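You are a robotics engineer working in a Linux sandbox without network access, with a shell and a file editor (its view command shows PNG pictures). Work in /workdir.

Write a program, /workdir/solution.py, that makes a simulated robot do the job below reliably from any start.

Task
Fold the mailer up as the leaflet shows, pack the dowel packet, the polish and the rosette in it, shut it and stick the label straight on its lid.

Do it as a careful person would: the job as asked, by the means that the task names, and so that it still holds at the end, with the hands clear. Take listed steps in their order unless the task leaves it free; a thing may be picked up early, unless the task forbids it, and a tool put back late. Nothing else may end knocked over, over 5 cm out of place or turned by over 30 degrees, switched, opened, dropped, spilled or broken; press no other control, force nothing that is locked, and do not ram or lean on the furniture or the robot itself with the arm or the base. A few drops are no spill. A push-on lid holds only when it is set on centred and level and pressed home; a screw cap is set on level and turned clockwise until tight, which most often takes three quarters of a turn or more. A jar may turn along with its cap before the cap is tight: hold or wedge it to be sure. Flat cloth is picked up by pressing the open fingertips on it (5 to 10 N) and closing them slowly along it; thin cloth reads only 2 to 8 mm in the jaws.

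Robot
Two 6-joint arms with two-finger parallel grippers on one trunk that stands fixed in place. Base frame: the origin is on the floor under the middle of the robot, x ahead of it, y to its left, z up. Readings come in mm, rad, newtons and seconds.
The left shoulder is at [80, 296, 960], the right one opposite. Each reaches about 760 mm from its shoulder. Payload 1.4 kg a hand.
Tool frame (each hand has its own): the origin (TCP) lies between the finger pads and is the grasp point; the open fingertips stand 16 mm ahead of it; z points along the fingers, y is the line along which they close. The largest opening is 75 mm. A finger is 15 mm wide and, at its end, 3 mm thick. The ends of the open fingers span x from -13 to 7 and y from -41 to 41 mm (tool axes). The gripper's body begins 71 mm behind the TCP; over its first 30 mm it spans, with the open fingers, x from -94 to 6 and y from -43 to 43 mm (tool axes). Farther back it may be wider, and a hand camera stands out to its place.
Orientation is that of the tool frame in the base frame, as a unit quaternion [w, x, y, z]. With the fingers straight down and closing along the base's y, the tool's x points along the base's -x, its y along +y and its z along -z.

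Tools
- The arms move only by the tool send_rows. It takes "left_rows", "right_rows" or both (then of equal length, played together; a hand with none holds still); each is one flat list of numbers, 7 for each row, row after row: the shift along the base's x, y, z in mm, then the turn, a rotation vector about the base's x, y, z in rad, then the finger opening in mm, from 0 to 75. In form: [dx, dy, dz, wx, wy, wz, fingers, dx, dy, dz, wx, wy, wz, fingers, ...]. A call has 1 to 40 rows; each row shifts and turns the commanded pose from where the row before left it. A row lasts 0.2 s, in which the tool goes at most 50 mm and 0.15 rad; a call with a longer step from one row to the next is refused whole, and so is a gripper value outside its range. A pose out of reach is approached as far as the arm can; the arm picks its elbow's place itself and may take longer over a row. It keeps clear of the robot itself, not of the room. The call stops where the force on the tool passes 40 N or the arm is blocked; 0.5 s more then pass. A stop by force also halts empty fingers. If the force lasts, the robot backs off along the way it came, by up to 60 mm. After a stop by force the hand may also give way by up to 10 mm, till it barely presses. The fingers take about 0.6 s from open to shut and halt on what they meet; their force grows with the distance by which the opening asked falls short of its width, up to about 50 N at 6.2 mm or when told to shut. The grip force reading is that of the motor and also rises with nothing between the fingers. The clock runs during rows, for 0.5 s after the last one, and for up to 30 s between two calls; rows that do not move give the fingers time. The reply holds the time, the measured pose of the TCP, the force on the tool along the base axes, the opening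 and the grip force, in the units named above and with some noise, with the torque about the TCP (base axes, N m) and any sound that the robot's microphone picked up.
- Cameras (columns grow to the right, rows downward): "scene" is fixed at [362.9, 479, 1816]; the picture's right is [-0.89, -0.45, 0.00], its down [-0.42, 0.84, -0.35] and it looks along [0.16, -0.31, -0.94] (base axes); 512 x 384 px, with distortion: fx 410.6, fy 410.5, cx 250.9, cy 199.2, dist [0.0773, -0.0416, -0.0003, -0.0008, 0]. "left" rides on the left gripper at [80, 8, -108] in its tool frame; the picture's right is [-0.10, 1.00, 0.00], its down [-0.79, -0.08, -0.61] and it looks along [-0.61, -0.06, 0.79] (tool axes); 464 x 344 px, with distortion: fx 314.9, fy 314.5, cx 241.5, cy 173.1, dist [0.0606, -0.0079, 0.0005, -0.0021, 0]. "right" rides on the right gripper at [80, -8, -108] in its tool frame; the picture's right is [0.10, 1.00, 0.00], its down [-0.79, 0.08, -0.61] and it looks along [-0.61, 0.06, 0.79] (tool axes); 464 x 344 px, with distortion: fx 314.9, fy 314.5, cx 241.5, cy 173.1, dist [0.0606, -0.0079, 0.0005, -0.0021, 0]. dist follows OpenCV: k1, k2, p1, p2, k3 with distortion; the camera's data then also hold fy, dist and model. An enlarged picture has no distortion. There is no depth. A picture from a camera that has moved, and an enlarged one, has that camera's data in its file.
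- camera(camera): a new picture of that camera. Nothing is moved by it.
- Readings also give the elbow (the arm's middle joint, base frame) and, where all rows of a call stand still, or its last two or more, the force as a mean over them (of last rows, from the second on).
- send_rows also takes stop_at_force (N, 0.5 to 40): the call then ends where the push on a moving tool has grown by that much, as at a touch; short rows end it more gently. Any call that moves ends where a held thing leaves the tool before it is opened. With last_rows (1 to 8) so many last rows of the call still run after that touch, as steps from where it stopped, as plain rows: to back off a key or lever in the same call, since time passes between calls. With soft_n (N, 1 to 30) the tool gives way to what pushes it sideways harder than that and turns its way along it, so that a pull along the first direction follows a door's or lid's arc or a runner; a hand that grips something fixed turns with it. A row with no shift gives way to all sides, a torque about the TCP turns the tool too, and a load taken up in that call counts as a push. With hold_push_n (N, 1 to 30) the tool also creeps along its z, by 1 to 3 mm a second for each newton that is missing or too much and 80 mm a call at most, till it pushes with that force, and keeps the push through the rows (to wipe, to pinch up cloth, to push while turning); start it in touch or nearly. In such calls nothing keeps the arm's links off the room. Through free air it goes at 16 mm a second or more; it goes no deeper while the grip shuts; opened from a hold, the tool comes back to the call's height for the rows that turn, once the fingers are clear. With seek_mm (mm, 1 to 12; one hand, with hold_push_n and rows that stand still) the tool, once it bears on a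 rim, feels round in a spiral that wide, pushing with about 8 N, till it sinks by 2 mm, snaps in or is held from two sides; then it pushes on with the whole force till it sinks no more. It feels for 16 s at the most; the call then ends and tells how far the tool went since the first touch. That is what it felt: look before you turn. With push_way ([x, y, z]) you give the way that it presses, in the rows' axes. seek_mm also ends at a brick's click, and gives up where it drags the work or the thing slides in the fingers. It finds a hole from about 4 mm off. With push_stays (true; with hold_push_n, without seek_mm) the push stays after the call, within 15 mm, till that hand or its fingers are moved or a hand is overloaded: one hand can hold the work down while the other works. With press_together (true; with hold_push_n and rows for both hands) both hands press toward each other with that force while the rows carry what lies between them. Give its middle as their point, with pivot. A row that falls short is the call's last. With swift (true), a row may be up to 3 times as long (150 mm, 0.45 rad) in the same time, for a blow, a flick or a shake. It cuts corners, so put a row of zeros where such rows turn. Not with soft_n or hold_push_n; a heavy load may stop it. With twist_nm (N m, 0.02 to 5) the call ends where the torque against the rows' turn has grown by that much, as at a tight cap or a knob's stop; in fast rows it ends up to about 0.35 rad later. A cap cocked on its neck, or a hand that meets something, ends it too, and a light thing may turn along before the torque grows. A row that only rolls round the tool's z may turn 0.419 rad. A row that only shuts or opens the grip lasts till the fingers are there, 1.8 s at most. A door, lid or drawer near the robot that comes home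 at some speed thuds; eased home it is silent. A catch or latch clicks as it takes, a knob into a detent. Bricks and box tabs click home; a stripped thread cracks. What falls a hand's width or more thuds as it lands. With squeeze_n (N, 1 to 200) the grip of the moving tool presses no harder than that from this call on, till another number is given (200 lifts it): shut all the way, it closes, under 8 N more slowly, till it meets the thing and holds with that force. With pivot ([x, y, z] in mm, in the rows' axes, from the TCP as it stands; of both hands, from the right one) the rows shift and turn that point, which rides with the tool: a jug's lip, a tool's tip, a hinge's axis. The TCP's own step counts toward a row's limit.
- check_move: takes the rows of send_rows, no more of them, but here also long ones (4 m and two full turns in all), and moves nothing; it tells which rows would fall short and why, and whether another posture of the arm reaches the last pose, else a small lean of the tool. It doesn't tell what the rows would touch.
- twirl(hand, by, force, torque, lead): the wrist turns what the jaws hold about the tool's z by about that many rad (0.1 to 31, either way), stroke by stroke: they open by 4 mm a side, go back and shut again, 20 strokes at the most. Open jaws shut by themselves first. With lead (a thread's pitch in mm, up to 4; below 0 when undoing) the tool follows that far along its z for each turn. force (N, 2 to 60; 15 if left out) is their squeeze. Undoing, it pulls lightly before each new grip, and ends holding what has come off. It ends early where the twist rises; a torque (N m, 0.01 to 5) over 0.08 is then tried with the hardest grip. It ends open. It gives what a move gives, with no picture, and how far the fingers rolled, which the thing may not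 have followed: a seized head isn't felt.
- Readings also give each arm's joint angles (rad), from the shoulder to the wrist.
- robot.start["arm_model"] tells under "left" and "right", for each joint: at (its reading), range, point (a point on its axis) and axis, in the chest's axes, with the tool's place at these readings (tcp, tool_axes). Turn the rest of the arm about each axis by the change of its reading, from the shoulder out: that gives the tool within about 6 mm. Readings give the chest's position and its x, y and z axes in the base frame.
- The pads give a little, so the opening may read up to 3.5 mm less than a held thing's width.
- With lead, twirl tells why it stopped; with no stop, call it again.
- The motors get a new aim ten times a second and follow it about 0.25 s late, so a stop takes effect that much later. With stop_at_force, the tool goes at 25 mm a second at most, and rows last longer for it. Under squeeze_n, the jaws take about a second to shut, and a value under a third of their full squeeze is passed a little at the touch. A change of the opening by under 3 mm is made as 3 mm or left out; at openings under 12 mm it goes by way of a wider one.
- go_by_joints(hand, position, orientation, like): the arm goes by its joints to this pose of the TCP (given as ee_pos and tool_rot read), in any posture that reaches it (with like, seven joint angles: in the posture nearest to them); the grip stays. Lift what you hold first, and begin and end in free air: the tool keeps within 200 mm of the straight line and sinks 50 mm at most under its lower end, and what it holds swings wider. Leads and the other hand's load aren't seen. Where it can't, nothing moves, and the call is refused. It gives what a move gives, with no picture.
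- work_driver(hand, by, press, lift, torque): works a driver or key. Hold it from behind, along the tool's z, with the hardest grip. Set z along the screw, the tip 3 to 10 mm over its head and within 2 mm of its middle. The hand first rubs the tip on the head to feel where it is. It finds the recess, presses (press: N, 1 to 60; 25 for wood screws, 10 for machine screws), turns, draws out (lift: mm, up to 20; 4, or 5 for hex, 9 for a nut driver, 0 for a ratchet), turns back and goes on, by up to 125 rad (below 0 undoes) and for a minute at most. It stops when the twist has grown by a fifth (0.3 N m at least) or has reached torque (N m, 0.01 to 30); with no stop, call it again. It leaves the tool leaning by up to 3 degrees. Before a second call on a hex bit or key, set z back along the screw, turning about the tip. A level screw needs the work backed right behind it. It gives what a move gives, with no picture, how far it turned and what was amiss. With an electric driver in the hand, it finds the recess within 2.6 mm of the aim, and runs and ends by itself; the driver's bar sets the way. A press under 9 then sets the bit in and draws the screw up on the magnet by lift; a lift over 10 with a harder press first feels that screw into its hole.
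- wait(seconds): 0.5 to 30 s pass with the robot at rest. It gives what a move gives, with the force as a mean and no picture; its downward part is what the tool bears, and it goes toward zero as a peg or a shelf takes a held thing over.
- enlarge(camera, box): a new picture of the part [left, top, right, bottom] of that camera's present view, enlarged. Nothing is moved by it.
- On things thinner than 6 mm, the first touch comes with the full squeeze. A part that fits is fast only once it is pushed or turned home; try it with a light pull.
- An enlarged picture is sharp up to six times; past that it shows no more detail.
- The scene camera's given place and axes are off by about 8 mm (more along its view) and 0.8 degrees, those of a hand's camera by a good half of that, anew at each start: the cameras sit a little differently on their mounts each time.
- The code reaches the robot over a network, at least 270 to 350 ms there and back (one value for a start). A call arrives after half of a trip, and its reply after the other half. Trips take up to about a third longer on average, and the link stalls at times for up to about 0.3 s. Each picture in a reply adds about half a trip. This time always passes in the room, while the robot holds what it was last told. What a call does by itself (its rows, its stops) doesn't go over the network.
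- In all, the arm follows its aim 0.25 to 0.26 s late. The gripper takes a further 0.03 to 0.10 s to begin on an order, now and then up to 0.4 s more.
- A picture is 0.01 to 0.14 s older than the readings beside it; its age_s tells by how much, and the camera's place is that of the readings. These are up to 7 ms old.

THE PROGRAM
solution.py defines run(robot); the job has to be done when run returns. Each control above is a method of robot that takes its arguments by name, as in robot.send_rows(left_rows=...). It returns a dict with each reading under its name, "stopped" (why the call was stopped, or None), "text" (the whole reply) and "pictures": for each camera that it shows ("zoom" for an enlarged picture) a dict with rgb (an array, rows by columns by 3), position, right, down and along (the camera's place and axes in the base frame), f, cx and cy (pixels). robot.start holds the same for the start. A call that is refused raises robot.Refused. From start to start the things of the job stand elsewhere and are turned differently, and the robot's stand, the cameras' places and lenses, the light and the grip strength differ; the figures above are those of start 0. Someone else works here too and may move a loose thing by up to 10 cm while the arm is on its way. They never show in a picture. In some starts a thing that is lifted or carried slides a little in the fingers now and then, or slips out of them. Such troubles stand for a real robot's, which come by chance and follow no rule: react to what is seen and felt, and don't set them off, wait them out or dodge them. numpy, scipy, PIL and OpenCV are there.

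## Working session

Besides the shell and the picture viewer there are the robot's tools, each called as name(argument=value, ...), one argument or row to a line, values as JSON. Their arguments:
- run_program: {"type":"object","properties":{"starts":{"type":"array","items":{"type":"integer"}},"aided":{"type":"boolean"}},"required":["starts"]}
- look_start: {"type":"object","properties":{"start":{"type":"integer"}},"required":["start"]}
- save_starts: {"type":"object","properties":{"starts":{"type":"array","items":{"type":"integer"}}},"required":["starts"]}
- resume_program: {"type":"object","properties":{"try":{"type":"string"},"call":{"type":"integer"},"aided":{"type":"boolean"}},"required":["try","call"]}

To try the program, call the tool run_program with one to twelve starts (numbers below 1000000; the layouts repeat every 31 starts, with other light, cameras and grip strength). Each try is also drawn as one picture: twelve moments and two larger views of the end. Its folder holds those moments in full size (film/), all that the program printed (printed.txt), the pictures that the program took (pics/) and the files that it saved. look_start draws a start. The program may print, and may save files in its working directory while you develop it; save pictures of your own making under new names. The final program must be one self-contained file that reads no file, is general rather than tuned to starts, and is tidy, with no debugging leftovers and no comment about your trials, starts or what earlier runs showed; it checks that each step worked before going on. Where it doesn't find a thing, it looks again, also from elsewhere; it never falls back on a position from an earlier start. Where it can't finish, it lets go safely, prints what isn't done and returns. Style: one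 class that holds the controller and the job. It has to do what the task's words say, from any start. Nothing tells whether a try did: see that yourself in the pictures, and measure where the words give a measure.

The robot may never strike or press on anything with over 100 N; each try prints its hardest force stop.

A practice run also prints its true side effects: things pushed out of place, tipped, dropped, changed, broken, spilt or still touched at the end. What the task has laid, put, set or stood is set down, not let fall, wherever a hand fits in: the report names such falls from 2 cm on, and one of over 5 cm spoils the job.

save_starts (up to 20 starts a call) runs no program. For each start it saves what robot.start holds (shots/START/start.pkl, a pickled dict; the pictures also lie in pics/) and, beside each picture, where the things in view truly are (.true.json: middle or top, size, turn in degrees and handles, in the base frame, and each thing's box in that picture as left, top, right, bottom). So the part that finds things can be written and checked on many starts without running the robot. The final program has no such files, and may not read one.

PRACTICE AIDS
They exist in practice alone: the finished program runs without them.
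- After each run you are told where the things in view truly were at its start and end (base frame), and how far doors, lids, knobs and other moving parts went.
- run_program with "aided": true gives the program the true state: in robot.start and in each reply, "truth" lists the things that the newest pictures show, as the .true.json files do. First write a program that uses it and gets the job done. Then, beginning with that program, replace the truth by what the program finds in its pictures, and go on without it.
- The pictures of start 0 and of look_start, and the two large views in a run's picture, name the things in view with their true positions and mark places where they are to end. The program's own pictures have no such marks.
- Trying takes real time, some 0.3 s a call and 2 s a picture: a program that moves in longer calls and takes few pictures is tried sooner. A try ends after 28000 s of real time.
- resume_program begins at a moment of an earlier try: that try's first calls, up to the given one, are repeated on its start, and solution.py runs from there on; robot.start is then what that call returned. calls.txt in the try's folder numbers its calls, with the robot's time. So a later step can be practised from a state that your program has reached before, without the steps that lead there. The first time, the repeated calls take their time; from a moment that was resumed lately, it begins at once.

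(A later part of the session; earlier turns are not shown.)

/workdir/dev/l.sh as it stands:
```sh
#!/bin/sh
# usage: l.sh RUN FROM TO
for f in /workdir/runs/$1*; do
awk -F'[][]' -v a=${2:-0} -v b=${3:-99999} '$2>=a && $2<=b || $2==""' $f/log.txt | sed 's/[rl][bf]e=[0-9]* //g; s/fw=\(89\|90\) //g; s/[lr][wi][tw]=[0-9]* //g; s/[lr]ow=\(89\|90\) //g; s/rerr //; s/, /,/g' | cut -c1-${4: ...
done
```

```bash
cd /workdir/dev; ./l.sh 095_start50 0 99999 170 | grep -v -E "plan \[|slid |sight|survey" | head -150; cat wrap.py | head -120
```

```text
[28] unmoved? 385.5 386 [-0.1,-0.1,0.0]
[51] unmoved? 385.5 386 [-0.1,-0.1,0.0]
[54] match 1 99.9 660.8 []
[54] seen [453.1,166.9,-100.9]  | true  (([462.0,161.0,743.0],-101.0),([458.0,162.0,741.0],-101.0)) 0.2
[54] MARK STEP find the blank t 149.8
[54] fold lift the front wall None
[55] best 73.5 6 40
[55] target [348.1,166.9,184.1] ('left',16,array([ 348.13645574, 166.94803665,-175.87937015]))
[57] refine left [-0.3,-0.1,0.6] 83.0 92
[61] touch l tipM [-45.9,-1.1,6.3] err [0.3,-1.1,-1.6] 0.5 F [-0.2,-0.6,6.3] g 59.9
[62] rubbed l tipM [-58.5,-1.0,6.5] err [0.1,-1.0,0.2] 0.8 F [1.6,-1.5,3.0] g 59.7
[63] rubbed l tipM [-54.5,-0.3,4.6] err [-7.8,-3.3,-1.7] 1.5 F [-2.6,0.2,6.2] g 60.2
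[64] rubbed l tipM [-61.1,-2.0,6.1] err [-2.5,1.0,-0.2] 1.6 F [1.4,-2.5,2.6] g 59.9
[65] rubbed l tipM [-52.4,-2.5,4.7] err [-5.7,3.5,-1.7] 1.7 F [-2.5,2.0,6.9] g 60.2
[66] rubbed l tipM [-60.6,-0.5,6.3] err [-1.9,-6.5,-0.1] 2.1 F [1.1,-2.9,3.3] g 59.9
[71] match 1 99.9 666.7 []
[71] seen [453.8,177.3,-102.0]  | true  (([463.0,172.0,743.0],-102.0),([459.0,173.0,741.0],-102.0)) 0.2
[71] target [348.1,166.9,184.1] ('left',17,array([ 348.75440237, 162.27094874,-176.96273414]))
[73] refine left [-0.3,0.0,0.9] 79.5 90
[79] touch l tipM [-44.2,-1.9,6.8] err [2.0,-1.9,-1.2] 0.4 F [0.0,0.4,6.0] g 59.9
[80] rubbed l tipM [-59.7,-1.0,7.1] err [-1.0,-1.0,0.3] 0.6 F [0.8,-0.7,2.4] g 59.9
[81] rubbed l tipM [-49.1,2.0,8.1] err [-2.4,-1.0,1.3] 0.8 F [-1.3,1.9,1.6] g 60.2
[82] rubbed l tipM [-61.3,-1.1,6.8] err [-2.6,1.9,0.1] 1.1 F [2.1,-1.5,2.3] g 59.9
[83] rubbed l tipM [-50.9,-1.2,7.7] err [-4.2,4.8,0.9] 1.4 F [-1.7,2.0,2.6] g 60.2
[84] rubbed l tipM [-60.0,0.7,6.8] err [-1.4,-5.3,-0.0] 1.8 F [2.1,-3.7,3.3] g 59.9
[89] match 1 99.9 667.4 []
[89] seen [455.7,187.4,-103.1]  | true  (([465.0,182.0,743.0],-103.0),([461.0,183.0,741.0],-103.0)) 0.2
[89] target [348.1,166.9,184.1] ('left',16,array([ 350.72667154, 172.38348632,-178.05581228]))
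[91] refine left [-0.3,0.1,0.5] 83.2 91
[95] touch l tipM [-48.0,-3.3,5.7] err [-1.9,-3.3,-2.3] 0.6 F [0.3,-0.9,5.6] g 59.9
[96] rubbed l tipM [-60.1,-1.0,6.4] err [-1.4,-1.0,0.7] 0.8 F [1.8,-1.9,3.0] g 59.9
[97] rubbed l tipM [-52.8,2.0,7.3] err [-6.1,-1.0,1.6] 1.1 F [-2.5,1.9,3.1] g 60.2
[98] rubbed l tipM [-62.3,-1.0,6.1] err [-3.6,2.0,0.4] 1.3 F [2.0,-1.1,2.7] g 59.9
[99] rubbed l tipM [-51.4,-0.5,7.4] err [-4.7,5.5,1.8] 1.5 F [-1.7,1.7,0.6] g 59.9
[100] rubbed l tipM [-60.7,2.6,6.0] err [-2.0,-3.4,0.3] 1.4 F [1.5,-3.1,3.4] g 59.7
[105] match 1 99.8 665.6 []
[105] seen [459.3,197.9,-104.5]  | true  (([468.0,192.0,743.0],-105.0),([464.0,193.0,741.0],-105.0)) 0.2
[105] target [348.1,166.9,184.1] ('left',17,array([ 354.26142034, 167.91640328,-179.45660937]))
[107] refine left [-0.3,0.2,0.6] 84.1 92
[110] touch l tipM [-45.9,-0.1,6.5] err [0.2,-0.1,-1.5] 0.5 F [-0.4,2.0,7.8] g 59.7
[111] rubbed l tipM [-58.1,-0.9,6.8] err [0.5,-0.9,0.4] 0.7 F [1.8,-2.3,3.1] g 59.9
[112] rubbed l tipM [-50.9,2.0,7.9] err [-4.2,-1.0,1.4] 0.7 F [-0.7,1.6,2.5] g 60.2
[113] rubbed l tipM [-61.3,-1.6,6.7] err [-2.7,1.4,0.2] 0.8 F [1.5,-1.3,2.5] g 59.9
[114] rubbed l tipM [-51.5,-1.8,7.6] err [-4.8,4.2,1.1] 1.4 F [-1.8,2.4,2.4] g 60.2
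[115] rubbed l tipM [-60.6,-0.2,6.7] err [-1.9,-6.2,0.2] 1.8 F [3.3,-1.4,3.0] g 59.7
[120] match 1 99.9 664.2 []
[120] seen [460.0,208.4,-105.3]  | true  (([469.0,203.0,743.0],-105.0),([465.0,204.0,741.0],-105.0)) 0.2
[120] target [348.1,166.9,184.1] ('left',17,array([ 354.98405349, 163.36831539,-172.77290965]))
[122] refine left [-0.2,-0.0,0.7] 85.4 94
[128] touch l tipM [-45.3,-0.0,6.6] err [0.9,-0.0,-1.4] 0.3 F [0.2,0.9,7.7] g 59.7
[129] rubbed l tipM [-58.0,-1.5,6.9] err [0.6,-1.5,0.3] 0.4 F [1.6,-1.6,3.2] g 59.7
[130] rubbed l tipM [-50.8,1.5,7.6] err [-4.1,-1.5,1.0] 0.8 F [-1.4,1.2,2.0] g 60.2
[131] rubbed l tipM [-61.0,-2.4,6.3] err [-2.4,0.6,-0.3] 1.3 F [3.1,-1.8,3.2] g 59.9
[132] rubbed l tipM [-51.5,-2.6,7.9] err [-4.8,3.4,1.3] 1.3 F [-2.1,3.5,2.3] g 60.2
[133] rubbed l tipM [-59.9,-0.9,6.5] err [-1.2,-6.9,-0.1] 1.8 F [1.7,-3.6,2.9] g 59.7
[138] match 1 99.9 664.6 []
[138] seen [460.8,218.7,-106.1]  | true  (([470.0,213.0,743.0],-106.0),([466.0,214.0,741.0],-106.0)) 0.2
[138] target [348.1,166.9,184.1] ('left',17,array([ 355.76429217, 173.6706418 ,-173.58576793]))
[140] refine left [-0.3,0.7,0.4] 86.5 97
[146] touch l tipM [-48.2,-1.8,6.3] err [-2.1,-1.8,-1.7] 0.4 F [0.2,0.7,6.1] g 59.9
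[147] rubbed l tipM [-59.5,-2.6,6.5] err [-0.8,-2.6,0.3] 0.8 F [2.4,-1.3,1.7] g 59.9
[148] rubbed l tipM [-51.7,0.9,7.4] err [-5.0,-2.0,1.2] 0.7 F [-2.8,2.9,3.0] g 60.2
[149] rubbed l tipM [-61.5,-2.9,5.8] err [-2.8,0.1,-0.4] 1.3 F [1.5,-1.5,2.0] g 59.9
[150] rubbed l tipM [-52.5,-2.4,7.2] err [-5.7,3.6,0.9] 1.5 F [-2.3,2.7,3.5] g 60.2
[151] rubbed l tipM [-62.6,-0.8,4.2] err [-3.9,-6.8,-2.1] 1.9 F [1.1,-3.6,0.6] g 59.9
[161] match 1 93.0 673.2 ['tuck']
[163] match 2 85.9 1041.3 []
[163] seen [356.4,183.2,-175.2]  | true row=0 (([361.0,175.0,743.0],-175.0),([360.0,179.0,742.0],-175.0)) 1.2
[163] MARK relocated t 522.5
[163] fold lift the front wall 1.0
[163] plan left (2.0,functools.partial(<function MailerJob.scoop_way at 0x7fdd7f5a0180>,'front wall'),-74,10,32,-30,-1) 1.0 [41.2,14.3,7.4] [-0.2,-0.6,-0.8] [1.0,-0.3,0.0
[167] refine right [-2.4,1.3,-0.8] 117.0 119
[169] hold r tipM [42.9,20.8,2.1] err [1.7,6.5,-5.3] 1.7 F [0.7,0.2,16.0] g 35.9
[171] refine left [-1.1,-1.3,1.5] 103.9 125
[176] NOT SETTLED left 6.3
[177] loaded l tipM [78.7,-72.7,21.3] err [-0.3,-3.1,6.3] 1.4 F [-2.8,-8.5,1.7] g 70.5
[178] up l tipM [76.7,-44.1,51.4] err [-2.3,12.0,1.5] 3.2 F [0.2,-1.5,-1.3] g 69.9
[179] peek fw=0 row=0 | in ([361.0,175.0,743.0],-175.0)
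[182] MARK done t 583.8
[185] match 1 93.7 676.9 ['front wall','tuck']
[187] match 2 86.8 598.5 []
[187] seen [356.9,183.5,-175.1] fw=1 | true fw=0 row=0 (([361.0,175.0,743.0],-175.0),([361.0,179.0,742.0],-175.0)) 1.0
[187] MARK lift the front wall t 604.2
[187] fold lift the front wall 1.5
[187] plan left (2.0,functools.partial(<function MailerJob.scoop_way at 0x7fdd7f5a0180>,'front wall'),-62,10,32,-30,-1) 1.5 [41.2,14.3,7.4] [-0.2,-0.6,-0.8] [1.0,-0.3,0.0
[191] refine right [-2.3,1.2,-0.7] 113.3 118
[194] hold r tipM [42.9,20.7,2.1] err [1.8,6.4,-5.3] 1.6 F [0.9,2.6,17.7] g 35.9
[196] refine left [-0.9,-1.6,1.8] 94.3 116
[201] NOT SETTLED left 6.1
[202] loaded l tipM [66.9,-72.7,20.8] err [-0.1,-3.2,5.8] 1.9 F [-1.2,-7.0,3.5] g 70.5
[203] up l tipM [69.4,-67.7,37.2] err [2.4,-11.6,-12.6] 2.3 F [0.9,-8.5,-2.9] g 70.7
[204] peek fw=20 row=0 | in ([362.0,175.0,743.0],-175.0)
[207] MARK done t 667.9
[210] match 1 94.9 681.3 ['front wall','tuck']
[213] match 2 87.6 1089.9 []
[213] seen [357.8,183.4,-175.2] fw=6 | true fw=5 row=0 (([362.0,175.0,743.0],-175.0),([362.0,179.0,742.0],-175.0)) 0.9
[213] MARK lift the front wall t 690.2
[213] fold raise the front wall 13.0
[213] plan left (0.0,30,(45,45),0,-1) 13.0 [-13.4,6.1,6.5] [-0.5,-0.2,-0.9] [0.4,-0.9,0.0] 62.0 15.0
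[218] refine right [0.5,0.4,0.5] 119.0 120
[220] hold r tipM [-11.9,11.4,1.7] err [1.5,5.2,-4.8] 1.4 F [1.1,0.8,17.7] g 62.1
[222] refine left [-1.5,1.0,-0.8] 83.7 93
[236] peek fw=71 row=0 | in ([364.0,171.0,743.0],-177.0)
[239] MARK done t 760.6
[242] match 1 91.4 656.4 ['tuck']
[244] match 2 87.7 969.7 []
[244] seen [359.8,180.1,-177.0] fw=38 | true row=0 (([364.0,171.0,743.0],-177.0),([364.0,175.0,741.0],-177.0)) 0.8
[244] MARK raise the front wall t 779.2
[244] fold lift the lid 14.3
[244] plan right (0.0,functools.partial(<function MailerJob.scoop_way at 0x7fdd7f5a0180>,'back wall'),27,0,5,0,1) 14.3 [28.7,6.2,3.1] [-0.0,-0.0,-1.0] [0.3,-0.9,-0.0] 62.
[247] refine left [0.6,-1.2,1.9] 74.5 80
[249] hold l tipM [29.6,3.6,0.7] err [0.9,-2.7,-2.4] 0.6 F [-0.1,-0.7,18.2] g 61.8
[251] refine right [1.0,0.4,1.0] 70.0 76
[256] touch r tipM [28.7,223.8,3.2] err [1.7,1.9,0.0] 0.7 F [0.5,-0.7,9.1] g 69.9
[257] loaded r tipM [27.5,214.2,4.6] err [0.5,-2.6,1.4] 0.9 F [2.5,8.5,3.4] g 70.5
[258] up r tipM [26.4,144.3,132.3] err [-0.6,-21.2,-4.8] 4.0 F [2.9,2.2,-0.5] g 69.9
[259] peek fw=36 row=0 bw=0 l=1 | in ([364.0,171.0,743.0],-177.0)
[262] MARK done t 850.8
[264] match 1 96.8 683.7 ['lid','back wall']
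[266] match 2 82.1 964.5 []
[266] seen [359.8,180.1,-177.0] fw=38 bw=-2 l=3 | true row=0 bw=0 l=1 t=0 (([364.0,171.0,743.0],-177.0),([364.0,175.0,742.0],-177.0)) 3.1
[266] MARK lift the lid t 867.9
[266] fold lift the lid 14.2
[266] plan right (1.5,functools.partial(<function MailerJob.scoop_way at 0x7fdd7f5a0180>,'back wall'),27,0,14,0,1) 14.2 [22.1,4.8,3.0] [0.0,-0.0,-1.0] [-0.6,-0.8,0.0] 62.
[269] refine left [-0.6,-1.9,0.3] 118.3 134
[271] hold l tipM [23.1,3.7,-1.2] err [1.0,-1.1,-4.2] 0.4 F [-1.1,-0.0,18.5] g 62.1
[273] refine right [1.2,2.0,-0.0] 80.5 91
[276] touch r tipM [26.4,226.5,8.2] err [-0.6,3.8,-0.6] 0.6 F [-1.9,-0.5,9.5] g 69.9
[277] loaded r tipM [25.7,215.6,9.9] err [-1.3,-2.2,1.7] 1.0 F [2.0,7.3,4.5] g 70.5
[278] up r tipM [26.4,163.9,135.1] err [-0.6,-2.4,-7.0] 0.1 F [1.4,4.2,0.7] g 70.2
[279] peek fw=36 row=0 bw=25 low=0 l=19 t=4 | in ([364.0,172.0,743.0],-177.0)
[282] MARK done t 938.1
[284] match 1 86.8 634.3 ['lid','back wall']
[286] match 2 80.7 864.4 []
[286] seen [359.9,180.1,-177.2] fw=45 bw=-8 l=14 | true row=0 bw=6 low=0 l=4 t=0 (([364.0,171.0,748.0],-177.0),([363.0,176.0,747.0],-177.0)) 5.0
[286] MARK lift the lid t 955.5
[286] fold lift the lid 17.2
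[286] plan right (0.0,functools.partial(<function MailerJob.scoop_way at 0x7fdd7f5a0180>,'back wall'),27,0,5,0,1) 17.2 [28.7,6.2,3.1] [-0.0,-0.0,-1.0] [0.3,-0.9,-0.0] 62.
[289] refine left [-0.7,0.5,-6.7] 63.3 72
[291] hold l tipM [32.4,0.6,-6.5] err [3.7,-5.6,-9.6] 1.5 F [-0.6,-0.3,12.2] g 62.1
[293] refine right [-0.0,0.8,1.3] 29.7 71
[299] touch r tipM [28.9,221.4,3.6] err [1.9,-0.5,0.4] 0.3 F [-0.8,-1.8,10.9] g 69.9
[300] loaded r tipM [27.4,212.3,4.9] err [0.4,-4.6,1.3] 1.5 F [1.2,7.6,4.5] g 70.5
[301] up r tipM [28.2,157.3,128.9] err [1.2,-8.1,-8.6] 1.5 F [2.6,4.8,-0.3] g 70.2
[302] peek fw=36 row=0 bw=26 l=22 t=3 | in ([363.0,172.0,743.0],-177.0)
[305] MARK done t 1031.3
[307] match 1 85.2 627.5 ['lid','back wall']
[309] match 2 75.9 450.6 []
[309] seen [359.7,180.2,-177.2] fw=45 bw=-9 l=17 | true row=0 bw=7 l=5 t=0 (([363.0,172.0,749.0],-177.0),([363.0,176.0,748.0],-177.0)) 5.9
[309] MARK lift the lid t 1048.2
import pickle,json,sys,os,time,traceback,glob,subprocess
from job import *
del run
def fmt(x):
    if isinstance(x,(np.ndarray,float,np.floating)): return np.round(x,1).tolist()
    return x
LOC={'mailer':(0,0),'mailer back wall':(0,78.2),'mailer front wall':(0,-77.8),'mailer lid':(0,154.4)}
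for s_,n_ in((1,'right'),(-1,'left')):
    for k_,v_ in{'back ear':(112,76.7),'front ear':(112.2,-76.6),'inner wall':(178.8,0),'outer wall':(120,0),'wall top':(149.8,0),'lid wing':(101,155.4)}.items():LOC[f'mailer {n_} {k_}']=(s_*v_[0],v_[1])
def truepose(T):
    T=[t for t in T if t['name'] in LOC and t['centre'][2]<743]
    a=np.array([complex(*LOC[t['name']]) for t in T]);b=np.array([complex(*t['centre'][:2]) for t in T])
    z=((b-b.mean())*np.conj(a-a.mean())).sum();z/=abs(z);o=b.mean()-z*a.mean();return vec(o.real,o.imag,np.degrees(np.angle(z)))
STD={'time','chest position','chest axes'}|{h+'_'+k for h in SIDES for k in('ee_pos','tool_rot','wrist_force','moment','gripper_width','grip_force','joint angles','elbow')}
def short(n): return ''.join(w[0] for w in n.split())
def pname(t): return t['name'][7:].replace('lid wing','wing').replace('lid tuck','tuck').replace('tuck flap','tuck')
def upgrade(s):
    for k,v in dict(away=['right','left'],corrected={h:0*Z for h in SIDES},best=dict(s.angles),tries=Counter(),clicks=0,packed={},carried={}).items(): s.__dict__.setdefault(k,v)
class Dev(MailerJob):
    def __init__(s,robot,resume=None):
        f=open('log.txt','w')
        if resume:
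            s.__dict__.update(pickle.load(open(glob.glob(f'/workdir/runs/{resume[0]}*/st_{resume[1]}.pkl')[0],'rb')));s.robot=robot
            if s.feeder is None: s.feeder=np.zeros((0,3))
            s.map_room();upgrade(s)
            if 'friction' not in s.__dict__: s.friction={h:FRICTION.copy() for h in SIDES};s.doubt={h:np.diag(DOUBT**2) for h in SIDES}
        else:
            s.n=0;s.truth={};s.fresh=[];super().__init__(robot);s.upd(robot.start)
        s.f=f;s.keep=True
    def upd(s,r):
        if r.get('truth'): s.fresh=[t['name'] for t in r['truth']]
        for t in r.get('truth') or []: s.truth[t['name']]=t
    def say(s,*a): print(f'[{s.n}]',*map(fmt,a),file=s.f,flush=True)
    note=say
    def mark(s,name=''):
        pickle.dump({k:v for k,v in s.__dict__.items() if k not in('robot','f','room','quorum')},open(f'st_{s.n}.pkl','wb'));s.say('MARK',name,'t',s.now['time'])
    def call(s,name,**k):
        if s.now['time']>getattr(s,'cap',1e9): raise TimeoutError('cap')
        if s.n%10==0 and len(glob.glob('/workdir/dev/dead/*'))>=getattr(s,'quorum',lambda t:99)(s.now['time']): raise TimeoutError('quorum')
        before={h:s.joints(h) for h in SIDES};r=super().call(name,**k);s.n+=1;s.upd(r)
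        if name=='send_rows' and getattr(s,'verbose',0):
            for h in SIDES:
                if h+'_rows' in k:
                    D=lambda a:' '.join(f'{v:5.2f}' for v in np.degrees(a));q=s.joints(h);M,o=box_frame(s.place)
                    s.say(h[0],len(k[h+'_rows'])//7,'dq',D(q-before[h]),'| lag',D(s.command[h]-q),'| e',D(s.aim[h]-s.links(h)),'| w',D(s.friction[h]),(s.pose(h)[0]-s.goal(h)[0])@M)
        if r.get('stopped'): s.say('STOPPED',r['stopped'])
        for l in r['text'].split('\n'):
            if name=='send_rows' and l.split(':')[0] not in STD and 'joints allow' not in l and 'mean force' not in l and 'stops so far' not in l and 'stopped in' not in l: s.say('TEXT',l[:300])
        return r
    def force(s,h): return np.array(s.now[h+"_wrist_force"],float)
    def look(s,hand=None,box=None):
        pic=super().look(hand,box)
        if s.keep:
            name=f"p{s.n:04d}{(hand or 's')[0]}"
            cv2.imwrite(name+'.png',pic['rgb'][:,:,::-1])
            d={k:v for k,v in pic.items() if k not in('rgb','warmth','light','hidden')}
            d.update(hidden=cv2.imencode('.png',pic['hidden'])[1],truth={n:s.truth[n] for n in s.fresh},place=s.place,angles=dict(s.angles),poses={h:(*s.pose(h),s.width(h),s.links(h)) for h in SIDES})
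            pickle.dump(d,open(name+'.pic','wb'))
        return pic
    def tang(s):
        return ' '.join(short(pname(t))+'='+str(int(t['now'])) for t in s.truth.values() if t.get('now') and t['name'] in s.fresh)
    def take_truth(s):
        for t in s.truth.values():
            if 'now' in t and pname(t) in s.angles and t['name'] in s.fresh: s.angles[pname(t)]=float(t['now'])
    def st(s,h,tag=''):
        p,R=s.pose(h);g,G=s.goal(h);M,o=box_frame(s.place)
        s.say(tag,h[0],'tipM',(p-o)@M,'err',(p-g)@M,'rerr',np.degrees(np.linalg.norm(log(R@G.T))),'F',s.force(h)@M,'g',s.width(h))
    def tq(s,h,tag=''):
        q=s.joints(h);p,R,pts,ax=s.forward(h,q);J=np.vstack([cross(ax,p-pts).T/1000,ax.T]);t=-J.T@np.r_[s.force(h),s.now[h+'_moment']];lag=s.command[h]-q
        s.say(tag,h[0],'lag',np.degrees(lag),'tq',np.round(t,2).tolist(),'K',(t/lag).round().tolist(),'F',s.force(h))
    def W(s,p,R=None,g=None,F=None):
        M,o=box_frame(s.place)
        return (None if p is None else o+M@vec(*p),None if R is None else M@R,g,None if F is None else M@vec(*F))
    def snap(s,name='',p=(0,0,20),w=420):
        pic=s.zoom(s.W(p)[0],w);t=s.truth.get('mailer inside');s.say(name,s.tang(),'| in',t and (t.get('top'),t['yaw']));return pic
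    def closeup(s,h):
        if getattr(s,'peeking',1): s.look(h,(170,110,310,215))
    def where(s,e): return [f.name for f in traceback.extract_tb(e.__traceback__)][1:]
    def go_on(s,first,last=99,cap=1e9,most=9):
        s.cap=s.now['time']+cap;s.most=most
        try:
            for name,step in list(s.steps().items())[first:last]:
                s.persist(step);s.mark('STEP '+name)
            s.park(*SIDES)
        except Exception:
            s.say(traceback.format_exc());open(f'/workdir/dev/dead/{os.getpid()}_{time.time()}','w')
            try: s.cap=1e9;s.quorum=lambda t:99;s.look()
            except Exception: pass
    def begin(s,name):
        super().begin(name)
        if name in getattr(s,'stop_before',()): raise TimeoutError('stop before '+name)
        if s.tries[name]>getattr(s,'most',9): raise TimeoutError('tries '+name)
        s.watching=name in getattr(s,'watched',())
    def watch(s):
        if getattr(s,'watching',0): s.peek('')
    def peek(s,tag='peek'):
        if getattr(s,'peeking',1): s.snap(tag,w=520,p=(0,30,30))
    def check(s,*outcomes):
        t=time.process_time();s.inspect(*outcomes);s.say('seen',s.place,' '.join(f'{short(n)}={a:.0f}' for n,a in s.angles.items() if abs(a)>.5),'| true',s.tang(),s.tplace(),round(time.process_time()-t,1))
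    def tplace(s):
        t=s.truth.get('mailer inside');m=s.truth.get('mailer');return t and (t.get('top') or t.get('centre'),t['yaw']),m and (m['centre'],m['yaw'])
def loadpic(f):
    d=pickle.load(open(f[:-4]+'.pic','rb'));d['rgb']=cv2.imread(f[:-4]+'.png')[:,:,::-1].copy();d['hidden']=cv2.imdecode(d['hidden'],0)
    rgb=cv2.GaussianBlur(d['rgb'].astype(np.float32),(0,0),.7);d['warmth']=1.25*rgb[...,0]-rgb[...,2];d['light']=100*np.log(rgb.mean(2)+20)
    return d
def loadstate(run,n):
    s=Dev.__new__(Dev);s.__dict__.update(pickle.load(open(glob.glob(f'/workdir/runs/{run}*/st_{n}.pkl')[0],'rb')));s.f=sys.stdout;upgrade(s);s.map_room();return s
```

```bash
cd /workdir/dev; ./l.sh 095_start50 309 99999 150 | grep -v -E "plan \[|slid |sight|survey|refine|MARK done|match " | head -130
```

```text
[309] seen [359.7,180.2,-177.2] fw=45 bw=-9 l=17 | true row=0 bw=7 l=5 t=0 (([363.0,172.0,749.0],-177.0),([363.0,176.0,748.0],-177.0)) 5.9
[309] MARK lift the lid t 1048.2
[309] fold raise the back wall 7.0
[309] plan right (1.5,-30,(45,45),-15,1) 7.0 [-185.3,1.3,5.7] [0.1,0.4,-0.9] [1.0,-0.1,0.0] 0.0 15.0
[317] hold l tipM [-182.9,-0.9,-6.1] err [2.4,-2.2,-11.8] 1.4 F [-1.8,-0.5,13.8] g 0.0
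[320] unmoved? 136.1 270 [-1.0,-0.9,-0.2]
[338] peek fw=36 bw=146 lbe=-22 l=23 t=1 | in ([361.0,193.0,743.0],177.0)
[344] seen [357.9,200.9,-182.7] fw=37 bw=77 l=22 | true fw=36 row=-1 t=1 (([361.0,193.0,743.0],177.0),([362.0,197.0,742.0],177.0)) 3.5
[344] MARK raise the back wall t 1147.3
[344] fold raise the back wall 9.9
[344] plan right (0.0,30,(45,45),0,1) 9.9 [-184.0,-7.2,3.5] [0.1,0.0,-1.0] [1.0,-0.3,0.1] 0.0 15.0
[351] hold l tipM [-181.8,-5.4,-1.9] err [2.2,1.8,-5.3] 0.5 F [0.5,-0.1,16.1] g 0.0
[367] peek fw=36 rbe=-27 bw=147 lbe=-27 l=25 | in ([361.0,201.0,743.0],175.0)
[374] seen [357.6,209.0,-185.0] fw=37 bw=86 l=15 lbe=-9 | true fw=36 row=-1 rbe=-11 bw=88 l=12 t=1 (([361.0,201.0,743.0],175.0),([362.0,205.0,742.0],1
[374] MARK raise the back wall t 1236.5
[374] fold raise the front wall None
[376] best 59.3 6 120
[376] target [402.6,-46.0,-110.0] ('left',18,array([ 402.63920672, -46.01384715,-110.04909072]))
[393] seen [390.7,-39.2,-110.6] fw=36 bw=83 l=14 lbe=-10 rbe=-10 | true  (([398.0,-47.0,743.0],-111.0),([394.0,-46.0,741.0],-111.0)) 1.2
[393] MARK relocated t 1342.9
[393] fold raise the front wall None
[394] best 42.7 6 120
[394] target [405.7,-24.2,-103.1] ('left',3,array([ 405.74449947, -24.2264861 ,-103.14473184]))
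[404] seen [406.4,-25.8,-103.7] fw=35 bw=84 l=15 lbe=-9 rbe=-10 | true  (([414.0,-33.0,743.0],-104.0),([410.0,-32.0,741.0],-104.0)) 0.2
[404] MARK relocated t 1430.6
[404] fold raise the front wall -15.8
[404] plan right (2.0,30,(35,0),0,-1) -15.8 [-131.7,6.2,5.2] [0.7,-0.1,-0.7] [-0.7,-0.2,-0.6] 0.0 22.0
[408] hold l tipM [-133.3,5.7,-3.7] err [-1.5,-0.5,-9.0] 1.2 F [0.1,2.1,21.2] g 0.0
[429] peek rfe=-13 fw=143 lfe=-13 bw=84 lbe=-11 l=11 | in ([415.0,-34.0,743.0],-103.0)
[435] seen [407.2,-26.3,-103.2] fw=82 bw=84 l=15 lbe=-9 rbe=-10 | true  (([415.0,-34.0,743.0],-103.0),([411.0,-33.0,742.0],-103.0)) 1.2
[435] MARK raise the front wall t 1515.9
[435] fold turn in the left back ear 6.7
[435] plan left (4.166666666666667,30,(15,35),90) 6.7 [36.5,0.4,7.6] [0.1,0.7,-0.7] [-1.0,0.1,0.0] 36.0 15.0
[443] hold r tipM [38.6,-4.6,3.3] err [2.1,-5.0,-4.3] 1.6 F [0.2,-1.1,18.6] g 35.9
[458] peek rfe=-2 fw=82 lfe=-2 bw=74 l=11 | in ([415.0,-34.0,743.0],-103.0)
[464] seen [407.2,-26.5,-103.2] fw=82 bw=76 l=13 rbe=-10 | true  (([415.0,-34.0,743.0],-103.0),([411.0,-33.0,741.0],-103.0)) 1.5
[464] MARK turn in the left back ear t 1598.8
[464] fold turn in the left front ear 12.7
[464] plan left (0.8666666666666667,42,(0,0),180) 12.7 [33.8,-17.0,5.6] [0.0,0.4,-0.9] [-1.0,0.0,0.0] 36.0 15.0
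[469] hold r tipM [36.9,-23.9,1.7] err [3.1,-7.0,-4.0] 1.4 F [-0.4,1.2,16.5] g 35.9
[484] peek rfe=-2 fw=69 rbe=-11 bw=74 | in ([415.0,-34.0,743.0],-103.0)
[490] seen [407.2,-26.4,-103.2] fw=69 bw=76 l=13 rbe=-10 | true  (([415.0,-34.0,743.0],-103.0),([411.0,-33.0,741.0],-103.0)) 0.3
[490] MARK turn in the left front ear t 1670.8
[490] fold turn in the right back ear 5.8
[490] plan right (2.666666666666667,30,(0,30),90) 5.8 [15.8,-9.3,6.6] [0.2,0.5,-0.9] [-0.9,0.3,0.0] 36.0 15.0
[496] hold l tipM [14.1,-15.9,0.0] err [-1.7,-6.7,-6.6] 1.7 F [1.1,0.5,16.7] g 35.9
[510] peek rfe=-2 fw=69 bw=75 l=11 | in ([415.0,-34.0,743.0],-103.0)
[516] seen [407.3,-26.4,-103.2] fw=69 bw=76 l=12 | true  (([415.0,-34.0,743.0],-103.0),([411.0,-33.0,741.0],-103.0)) 1.3
[516] MARK turn in the right back ear t 1745.5
[516] fold turn in the right front ear 12.9
[516] plan right (0.0,55,(0,0),180) 12.9 [-33.8,3.6,6.6] [0.2,0.5,-0.9] [-0.9,0.3,-0.0] 62.0 15.0
[521] hold l tipM [-34.6,-3.5,-0.3] err [-0.9,-7.1,-6.9] 1.7 F [0.4,0.5,15.1] g 62.1
[538] peek fw=70 bw=75 | in ([415.0,-34.0,743.0],-103.0)
[544] seen [407.3,-26.3,-103.2] fw=70 bw=76 l=12 | true  (([415.0,-34.0,743.0],-103.0),([411.0,-33.0,741.0],-103.0)) 0.3
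[544] MARK turn in the right front ear t 1825.9
[544] fold set the front wall upright 12.7
[544] plan right (0.0,30,(45,45),0,-1) 12.7 [-117.1,-15.1,3.6] [0.1,-0.0,-1.0] [-0.1,-1.0,0.0] 36.0 15.0
[549] hold l tipM [-120.6,-18.6,-1.1] err [-3.5,-3.5,-4.7] 1.1 F [-0.8,-0.6,18.6] g 35.9
[561] peek fw=92 bw=75 l=11 | in ([415.0,-34.0,743.0],-103.0)
[567] seen [407.4,-26.3,-103.2] fw=83 bw=76 l=12 | true  (([415.0,-34.0,743.0],-103.0),([411.0,-33.0,741.0],-103.0)) 0.3
[567] MARK set the front wall upright t 1899.0
[567] fold lift the left outer wall 11.5
[567] plan left (1.5,functools.partial(<function MailerJob.scoop_way at 0x7fdd7f5a0180>,'left outer wall'),-27,0,5,12,-1) 11.5 [29.2,-15.9,5.4] [-0.1,
[572] hold r tipM [34.1,-24.5,-0.0] err [4.9,-8.6,-5.4] 1.8 F [0.8,0.4,22.2] g 35.9
[578] touch l tipM [-171.0,-31.5,2.0] err [1.2,-4.5,-2.7] 0.9 F [1.3,0.0,7.7] g 69.9
[579] loaded l tipM [-163.8,-30.6,2.6] err [3.3,-3.6,0.6] 0.8 F [-6.6,-2.2,4.0] g 70.5
[580] up l tipM [-134.5,-30.6,64.6] err [4.7,-3.6,-10.2] 0.9 F [-2.3,0.1,-0.3] g 70.2
[581] peek fw=82 bw=75 low=12 | in ([415.0,-34.0,743.0],-103.0)
[589] seen [407.0,-26.8,-103.1] fw=83 bw=76 l=12 low=8 | true fw=82 bw=75 low=0 l=11 t=0 (([415.0,-34.0,743.0],-103.0),([411.0,-33.0,741.0],-103.0)) 0
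[589] MARK lift the left outer wall t 1974.4
[589] fold crease the left outer wall 10.1
[589] plan left (2.5,0,45,25,-1) 10.1 [45.6,2.7,7.2] [-0.3,0.5,-0.8] [-0.8,-0.6,-0.0] 36.0 15.0
[595] hold r tipM [50.1,-5.9,1.2] err [4.5,-8.6,-6.0] 2.0 F [0.7,-1.0,18.3] g 35.9
[619] peek fw=81 bw=76 low=19 | in ([415.0,-34.0,743.0],-104.0)
[625] seen [406.5,-26.6,-103.5] fw=82 bw=77 l=12 low=20 | true fw=81 bw=76 low=19 l=11 t=0 (([415.0,-34.0,743.0],-104.0),([411.0,-33.0,741.0],-104.0))
[625] MARK crease the left outer wall t 2075.7
[625] fold lift the right outer wall 11.5
[625] plan right (1.5,functools.partial(<function MailerJob.scoop_way at 0x7fdd7f5a0180>,'right outer wall'),27,0,5,-12,1) 11.5 [-13.3,-24.7,5.5] [-0.
[632] hold l tipM [-12.3,-33.8,-1.3] err [0.9,-9.1,-6.8] 1.9 F [0.5,0.5,16.7] g 35.9
[637] touch r tipM [176.3,-31.5,1.8] err [4.2,-4.5,-2.8] 1.5 F [-1.0,0.2,7.3] g 69.9
[638] loaded r tipM [165.9,-29.8,2.5] err [-1.2,-2.9,0.6] 1.0 F [8.5,-2.4,8.3] g 70.5
[639] up r tipM [123.1,-22.7,72.8] err [-16.1,4.3,-1.8] 3.2 F [0.1,0.3,-1.0] g 69.9
[640] peek fw=79 row=1 rwt=-1 bw=76 | in ([415.0,-34.0,743.0],-104.0)
[648] seen [406.4,-26.3,-103.4] fw=79 bw=77 l=13 low=22 | true fw=79 row=1 rwt=-1 bw=76 l=11 t=0 (([415.0,-34.0,743.0],-104.0),([411.0,-33.0,741.0],-1
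[648] MARK lift the right outer wall t 2157.4
[648] fold lift the right outer wall 11.9
[648] plan right (1.5,functools.partial(<function MailerJob.scoop_way at 0x7fdd7f5a0180>,'right outer wall'),27,0,5,-12,1) 11.9 [-13.3,-24.7,5.5] [-0.
[654] hold l tipM [-10.6,-32.0,-0.2] err [2.7,-7.4,-5.8] 1.5 F [-0.4,0.5,16.1] g 35.9
[659] touch r tipM [174.6,-31.1,2.3] err [2.4,-4.1,-2.4] 1.0 F [-1.8,0.7,6.7] g 69.9
[660] loaded r tipM [165.9,-28.9,3.0] err [-1.3,-2.0,0.7] 1.0 F [8.7,-2.1,6.8] g 70.5
[661] up r tipM [121.6,-22.1,75.3] err [-17.6,4.9,0.2] 3.3 F [0.5,-0.5,-1.5] g 69.9
[662] peek fw=79 row=1 bw=76 | in ([415.0,-34.0,743.0],-104.0)
[670] seen [406.5,-26.1,-103.5] fw=79 bw=77 l=13 low=24 row=1 | true fw=79 row=1 bw=76 l=11 t=0 (([415.0,-34.0,743.0],-104.0),([411.0,-33.0,741.0],-10
[670] MARK lift the right outer wall t 2234.3
[670] fold lift the right outer wall 14.4
[670] plan right (1.5,functools.partial(<function MailerJob.scoop_way at 0x7fdd7f5a0180>,'right outer wall'),27,0,5,-12,1) 14.4 [-13.3,-24.7,5.5] [-0.
[679] hold l tipM [-9.4,-31.5,-0.4] err [3.9,-6.8,-5.9] 1.5 F [-0.1,1.3,16.7] g 35.9
[684] touch r tipM [176.1,-32.7,1.7] err [3.9,-5.7,-2.9] 1.5 F [-1.1,1.1,8.0] g 69.9
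[685] loaded r tipM [166.0,-32.1,2.7] err [-1.2,-5.1,1.0] 1.2 F [8.7,-2.1,7.6] g 70.5
[686] up r tipM [138.8,-32.2,69.1] err [-0.4,-5.2,-5.4] 1.3 F [3.1,-0.7,0.8] g 70.2
[687] peek fw=79 row=25 bw=76 low=19 | in ([415.0,-34.0,743.0],-104.0)
[695] seen [406.4,-26.0,-103.5] fw=79 bw=76 l=13 low=24 row=8 | true fw=79 row=6 bw=76 l=11 t=0 (([415.0,-34.0,743.0],-104.0),([411.0,-33.0,741.0],-10
[695] MARK lift the right outer wall t 2319.6
[695] fold crease the right outer wall 2.3
[695] plan right (4.5,-12,35,-15,1) 2.3 [-47.1,1.5,6.8] [0.2,0.5,-0.8] [-0.9,0.4,0.0] 36.0 15.0
[701] hold l tipM [-43.3,-6.4,-0.6] err [3.8,-8.0,-7.3] 1.6 F [-0.6,1.0,17.1] g 35.9
[727] peek fw=79 row=23 bw=76 low=19 | in ([415.0,-33.0,743.0],-104.0)
[733] seen [406.5,-26.2,-103.4] fw=79 bw=77 l=13 low=21 row=25 | true fw=79 row=23 bw=76 l=11 t=0 (([415.0,-33.0,743.0],-104.0),([411.0,-32.0,741.0],-
[733] MARK crease the right outer wall t 2428.1
[733] fold roll the left outer wall 7.7
[733] plan left (3.5,-12,0,25,-1) 7.7 [25.2,2.2,7.8] [-0.5,0.5,-0.7] [-0.7,-0.7,0.0] 36.0 15.0
[739] hold r tipM [33.5,-3.8,0.3] err [8.3,-6.0,-7.5] 1.8 F [0.8,-1.3,19.5] g 35.4
[757] pinched l tipM [-86.0,-11.1,20.7] err [2.7,0.9,-10.1] 0.9 F [-0.3,1.6,-3.0] g 17.8
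[758] peek fw=75 row=23 bw=77 | in ([413.0,-32.0,743.0],-102.0)
[760] eased l tipM [-86.9,-11.2,19.5] err [0.6,1.9,1.8] 0.3 F [-1.4,1.7,1.0] g 14.3
[761] peek fw=78 row=23 bw=78 | in ([413.0,-32.0,743.0],-102.0)
[763] pinched l tipM [-90.0,-12.8,20.8] err [-3.1,-1.5,-3.7] 0.9 F [0.1,0.0,-0.7] g 8.6
[764] peek fw=78 row=23 bw=79 | in ([413.0,-32.0,743.0],-102.0)
[766] eased l tipM [-87.7,-11.8,18.6] err [1.7,1.5,-0.6] 0.3 F [-1.1,1.0,2.5] g 13.5
[767] peek fw=79 row=23 bw=80 | in ([413.0,-32.0,743.0],-102.0)
[769] pinched l tipM [-89.7,-12.2,20.7] err [-2.0,-0.4,-2.9] 0.7 F [-0.8,0.7,-0.9] g 8.6
[770] peek fw=79 row=23 bw=80 | in ([413.0,-32.0,743.0],-102.0)
[772] eased l tipM [-88.1,-11.7,19.8] err [1.2,1.8,0.8] 0.2 F [-0.6,1.5,0.3] g 13.5
[773] peek fw=79 row=23 bw=80 | in ([413.0,-32.0,743.0],-102.0)
[780] Traceback (most recent call last):
  File "/workdir/dev/wrap.py",line 83,in go_on
    s.persist(step);s.mark('STEP '+name)
    ~~~~~~~~~^^^^^^
  File "/workdir/dev/job.py",line 2653,in persist
    if not step():
```

```bash
cd /workdir/dev; cat src/45_inspect.py
```

```text
    # ---------------------------------------------------------------- inspecting the folds

    def likeness(self, pics, fit):
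        """How well a fit explains the pictures' edges and their card-coloured parts."""
        total, frames = (fit["hit"] - 0.5).sum(), panel_frames(fit["angles"])
        for pic, (eye, R) in zip(pics, fit["cameras"]):
            if "card" not in pic:
                uv = np.argwhere(pic["hidden"][::7, ::7] == 0)[:, ::-1] * 7.0
                _, red, yellow = self.tints(pic)
                card = np.clip(np.minimum(red / 0.08, yellow / 0.12), 0, 1)
                pic["card"] = rays(uv, pic) @ pic["R"], sample(card, uv) - 0.5
            total += 0.6 * pic["card"][1][cast(eye, pic["card"][0] @ R.T, frames)[0] >= 0].sum()
        return total

    def match(self, pics, starts, names):
        """The fit that explains the pictures best; where a panel fits badly, its crease is tried at other angles."""
        def attempt(start, reaches, shift):
            angles, caught = dict(start["angles"]), []
            for side in SIDES:
                angles.update(side_wall(side, angles[f"{side} outer wall"], bend_of(angles, side)))
                if locked(angles, side):
                    angles.update(side_wall(side, 89, 178), **dict.fromkeys(row_and_ears(side), 89))
                    caught += [*row_and_ears(side), f"{side} inner wall"]
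            if len(caught) == 8:
                angles.update({"front wall": 89.5, "back wall": 89.5})
                caught += ["front wall", "back wall"]
                if angles["lid"] > 30 and min(self.best[wing] for wing in LID_FLAPS[1:]) > 78:
                    angles.update(dict.fromkeys(LID_FLAPS[1:], 89))
                    caught += LID_FLAPS[1:]
                if angles["lid"] > 70:
                    angles.update(lid=min(angles["lid"], 91), tuck=180 - min(angles["lid"], 91))
                    caught.append("tuck")
            hinges = {name: 5 if name in names else 2.5 for name in creases if name not in caught and (
                name in names or max(abs(angles[n]) for n in (name, name.replace("inner wall", "wall top"))) > 3)}
            fit = self.fit_edges(pics, reaches, shift, hinges, {**start, "angles": angles})
            return {**fit, "score": self.likeness(pics, fit)}

        creases = [name for name in NAMES[1:] if not name.endswith("top")]
        best = max((attempt(start, (16, 10, 6, 3, 2), (6, 2)) for start in starts), key=lambda fit: fit["score"])
        for name in creases * 2:
            own, carried = best["hit"][best["panel"] == NAMES.index(name)], best["hit"][RIDES[name][best["panel"]]]
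            if all(hits.sum() >= 0.6 * len(hits) - 1 for hits in (own, carried)) and (len(own) > 5 or name not in names):
                continue
            lever = ((RIM[RIDES[name][OWNER]] - PANELS[name]["hinge"]) @ PANELS[name]["out"]).max()
            angles = np.arange(-12 * name.endswith("ear"), 116, np.clip(1100 / lever, 7, 16))
            if name.endswith("inner wall"):
                angles = np.arange(0, 181, 15) - best["angles"][name.replace("inner wall", "wall top")]
            fits = [attempt({**best, "angles": {**best["angles"], name: a}}, (9, 3), (1, 0.3)) for a in angles]
            fit = attempt(max(fits, key=lambda fit: fit["score"]), (9, 5, 3, 2), (3, 1))
            # From some sides a flat flap looks just like one that is slightly raised.
            untouched = name not in names and RIDES[name].sum() == 1 and 5 < fit["angles"][name] < 35
            if fit["score"] > best["score"] + 3 and not untouched:
                best = fit
        return attempt(best, (3, 2), (3, 1))

    def viewpoints(self, names):
        """Hands and postures from which these flaps show their angles well, the best first."""
        M, origin = box_frame(self.place)
        frames, groups = panel_frames(self.angles), {True: [], False: []}
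        for name, (R, t) in frames.items():
            rim = PANELS[name]["rim"][::3] @ R.T + t
            groups[bool(set(PANELS[name]["chain"]) & set(names))].append(np.c_[rim, np.tile(R[:, 2], (len(rim), 1))])
        anchor = np.concatenate(groups[False])
        flaps, found = np.concatenate(groups[True] or [anchor]), []
        liking = (0, 1, 1, 0.3) if names else (0, 0.5, 0.9, 1)
        for hand in sorted(SIDES.keys() - self.carried):
            q, eyes, Rs = self.views(hand, origin + M @ flaps[:, :3].mean(0), 40, (250, 430), 2000)
            eyes, Rs = (eyes - origin) @ M, M.T @ Rs
            sights = flaps[:, :3] - eyes[:, None]
            facing = np.abs(dot(unit(sights), flaps[:, 3:]))
            worth = self.in_view(hand, flaps[:, :3], eyes, Rs) * np.interp(facing, (0.2, 0.4, 0.75, 1), liking)
            worth *= np.interp(np.linalg.norm(sights, axis=-1), (250, 500), (1, 0.4))
            worth *= (0.3 + np.minimum(self.in_view(hand, anchor[:, :3], eyes, Rs).mean(1), 0.7))[:, None]
            for i in np.argsort(-worth.mean(1))[:25]:
                clear = cast(eyes[i], sights[i], frames)[1] > 0.96
                found.append(((worth[i] * clear).mean() - 0.03 * np.abs(q[i] - self.aim[hand]).max(), hand, q[i]))
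        return [view[1:] for view in sorted(found, key=lambda view: -view[0])]

    def inspect(self, *outcomes):
        """Find the mailer's place and folds, from above and if need be with a hand's camera; outcomes are guesses."""
        names, tried = list({name for outcome in outcomes for name in outcome if not name.endswith("top")}), []
        starts = [dict(place=self.place, angles={**self.angles, **outcome}) for outcome in (*outcomes, {})]
        self.park(*SIDES)
        pics = [self.zoom(box_frame(self.place)[1] + 30 * Z, 560)]
        fit = max((self.fit_edges(pics, (16, 10, 6, 3, 2), (8, 3), start=start) for start in starts),
                  key=lambda fit: fit["hit"].sum())
        if fit["hit"].mean() < 0.4:
            found = self.find_blank(self.zoom(box_frame(self.place)[1], 900), np.arange(-48, 49, 4) + self.place[2])
            if found is not None:
                starts += [{**start, "place": found} for start in starts]
                pics = [self.zoom(box_frame(found)[1] + 30 * Z, 560)]
        while True:
            fit = self.match(pics, starts, names)
            doubtful = [name for name in names if fit["spread"].get(name, 0) > 2 + 3 * ("inner" in name)
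                        or (fit["angles"][name] < 25 and "inner" not in name or name in LID_FLAPS) and not tried
                        or fit["hit"][RIDES[name][fit["panel"]]].sum() < 0.5 * RIDES[name][fit["panel"]].sum()]
            doubtful += [name for name, angle in starts[-1]["angles"].items()
                         if not tried and name not in names and "top" not in name and abs(fit["angles"][name] - angle) > 20]
            self.note("match", len(pics), fit["hit"].mean() * 100, fit["score"], doubtful)
            if fit["hit"].mean() > 0.5:
                self.place, self.angles = fit["place"], fit["angles"]
                if not doubtful or len(tried) == 2:
                    return
            if len(tried) == 4 or not self.look_over(doubtful, tried):
                if fit["hit"].mean() > 0.5:
                    return
                raise Failure("the mailer cannot be made out")
            pics.append(self.look(tried[-1][0]))
            starts = [fit] + [{**start, "place": self.place} for start in starts[:len(outcomes) + 1]]

    def look_over(self, names, tried):
        """Take a hand's camera to a view of these flaps that is not among those tried."""
        for hand, q in self.viewpoints(names):
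            if not any(hand == other and np.abs(q - done).max() < 0.4 for other, done in tried):
                try:
                    self.park(OTHER[hand])
                    self.travel(hand, q, 75)
                except Failure:
                    continue
                tried.append((hand, q))
                return True
        return False

    def check_unmoved(self):
        """Fail if the scene camera shows the mailer elsewhere than it is thought to be."""
        fit = self.fit_edges([self.zoom(box_frame(self.place)[1] + 30 * Z, 560)], (9, 6, 3, 2), (4, 1.5))
        self.note("unmoved?", fit["hit"].sum(), len(fit["hit"]), fit["place"] - self.place)
        if len(fit["hit"]) > 30 and (fit["hit"].mean() < 0.35 or np.linalg.norm((fit["place"] - self.place) * [1, 1, 2]) > 8):
            raise Failure("the mailer has been moved")

    def refine(self, hand):
        """Till a hand is parked, correct its calibration by how its own camera sees the mailer."""
        pic = self.look(hand)
        fit = self.fit_edges([pic], (14, 9, 6, 4, 3, 2))
        (eye, R), (M, origin), tip = fit["cameras"][0], box_frame(self.place), self.pose(hand)[0]
        error = origin + M @ (eye + R @ ((tip - pic["at"]) @ pic["R"])) - tip
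        self.note("refine", hand, error @ M, fit["hit"].sum(), len(fit["hit"]))
        if fit["hit"].sum() < max(20, 0.4 * len(fit["hit"])) or np.linalg.norm(error) > 9:
            return self.check_unmoved()
        self.fix[hand][6:9] += error
        self.corrected[hand] += error

    def wedged(self, hand, shift, folds):
        """How far the mailer has yielded, and the tuck's angle, as the hand that straddles lid and tuck sees them."""
        pic, tip, M = self.look(hand), self.pose(hand)[0], box_frame(self.place)[0]
        starts = [dict(place=self.place + M @ shift * [1, 1, 0], angles={**self.angles, "lid": folds["lid"] + lid, "tuck": tuck})
                  for lid, tuck in [*product((-12, -6, 0, 6), (80, 92, 102, 112)), *product((-24, -12, 0), (64,))]]
        fit = max((self.fit_edges([pic], (16, 10, 6, 3, 2), (4, 1), {"lid": 6, "tuck": 8}, start) for start in starts),
                  key=lambda fit: (fit["hit"] - 0.5).sum())
        eye, R = fit["cameras"][0]
        seen = self.tip(hand) - eye - R @ ((tip - pic["at"]) @ pic["R"])
        self.note("wedged", seen, fit["angles"]["lid"], fit["angles"]["tuck"], fit["hit"].sum(), len(fit["hit"]), "prop", self.tip(OTHER[hand]))
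        if fit["hit"].mean() < 0.5:
            return shift, folds["tuck"]
        return shift + limited(seen - shift, 8), fit["angles"]["tuck"]
```

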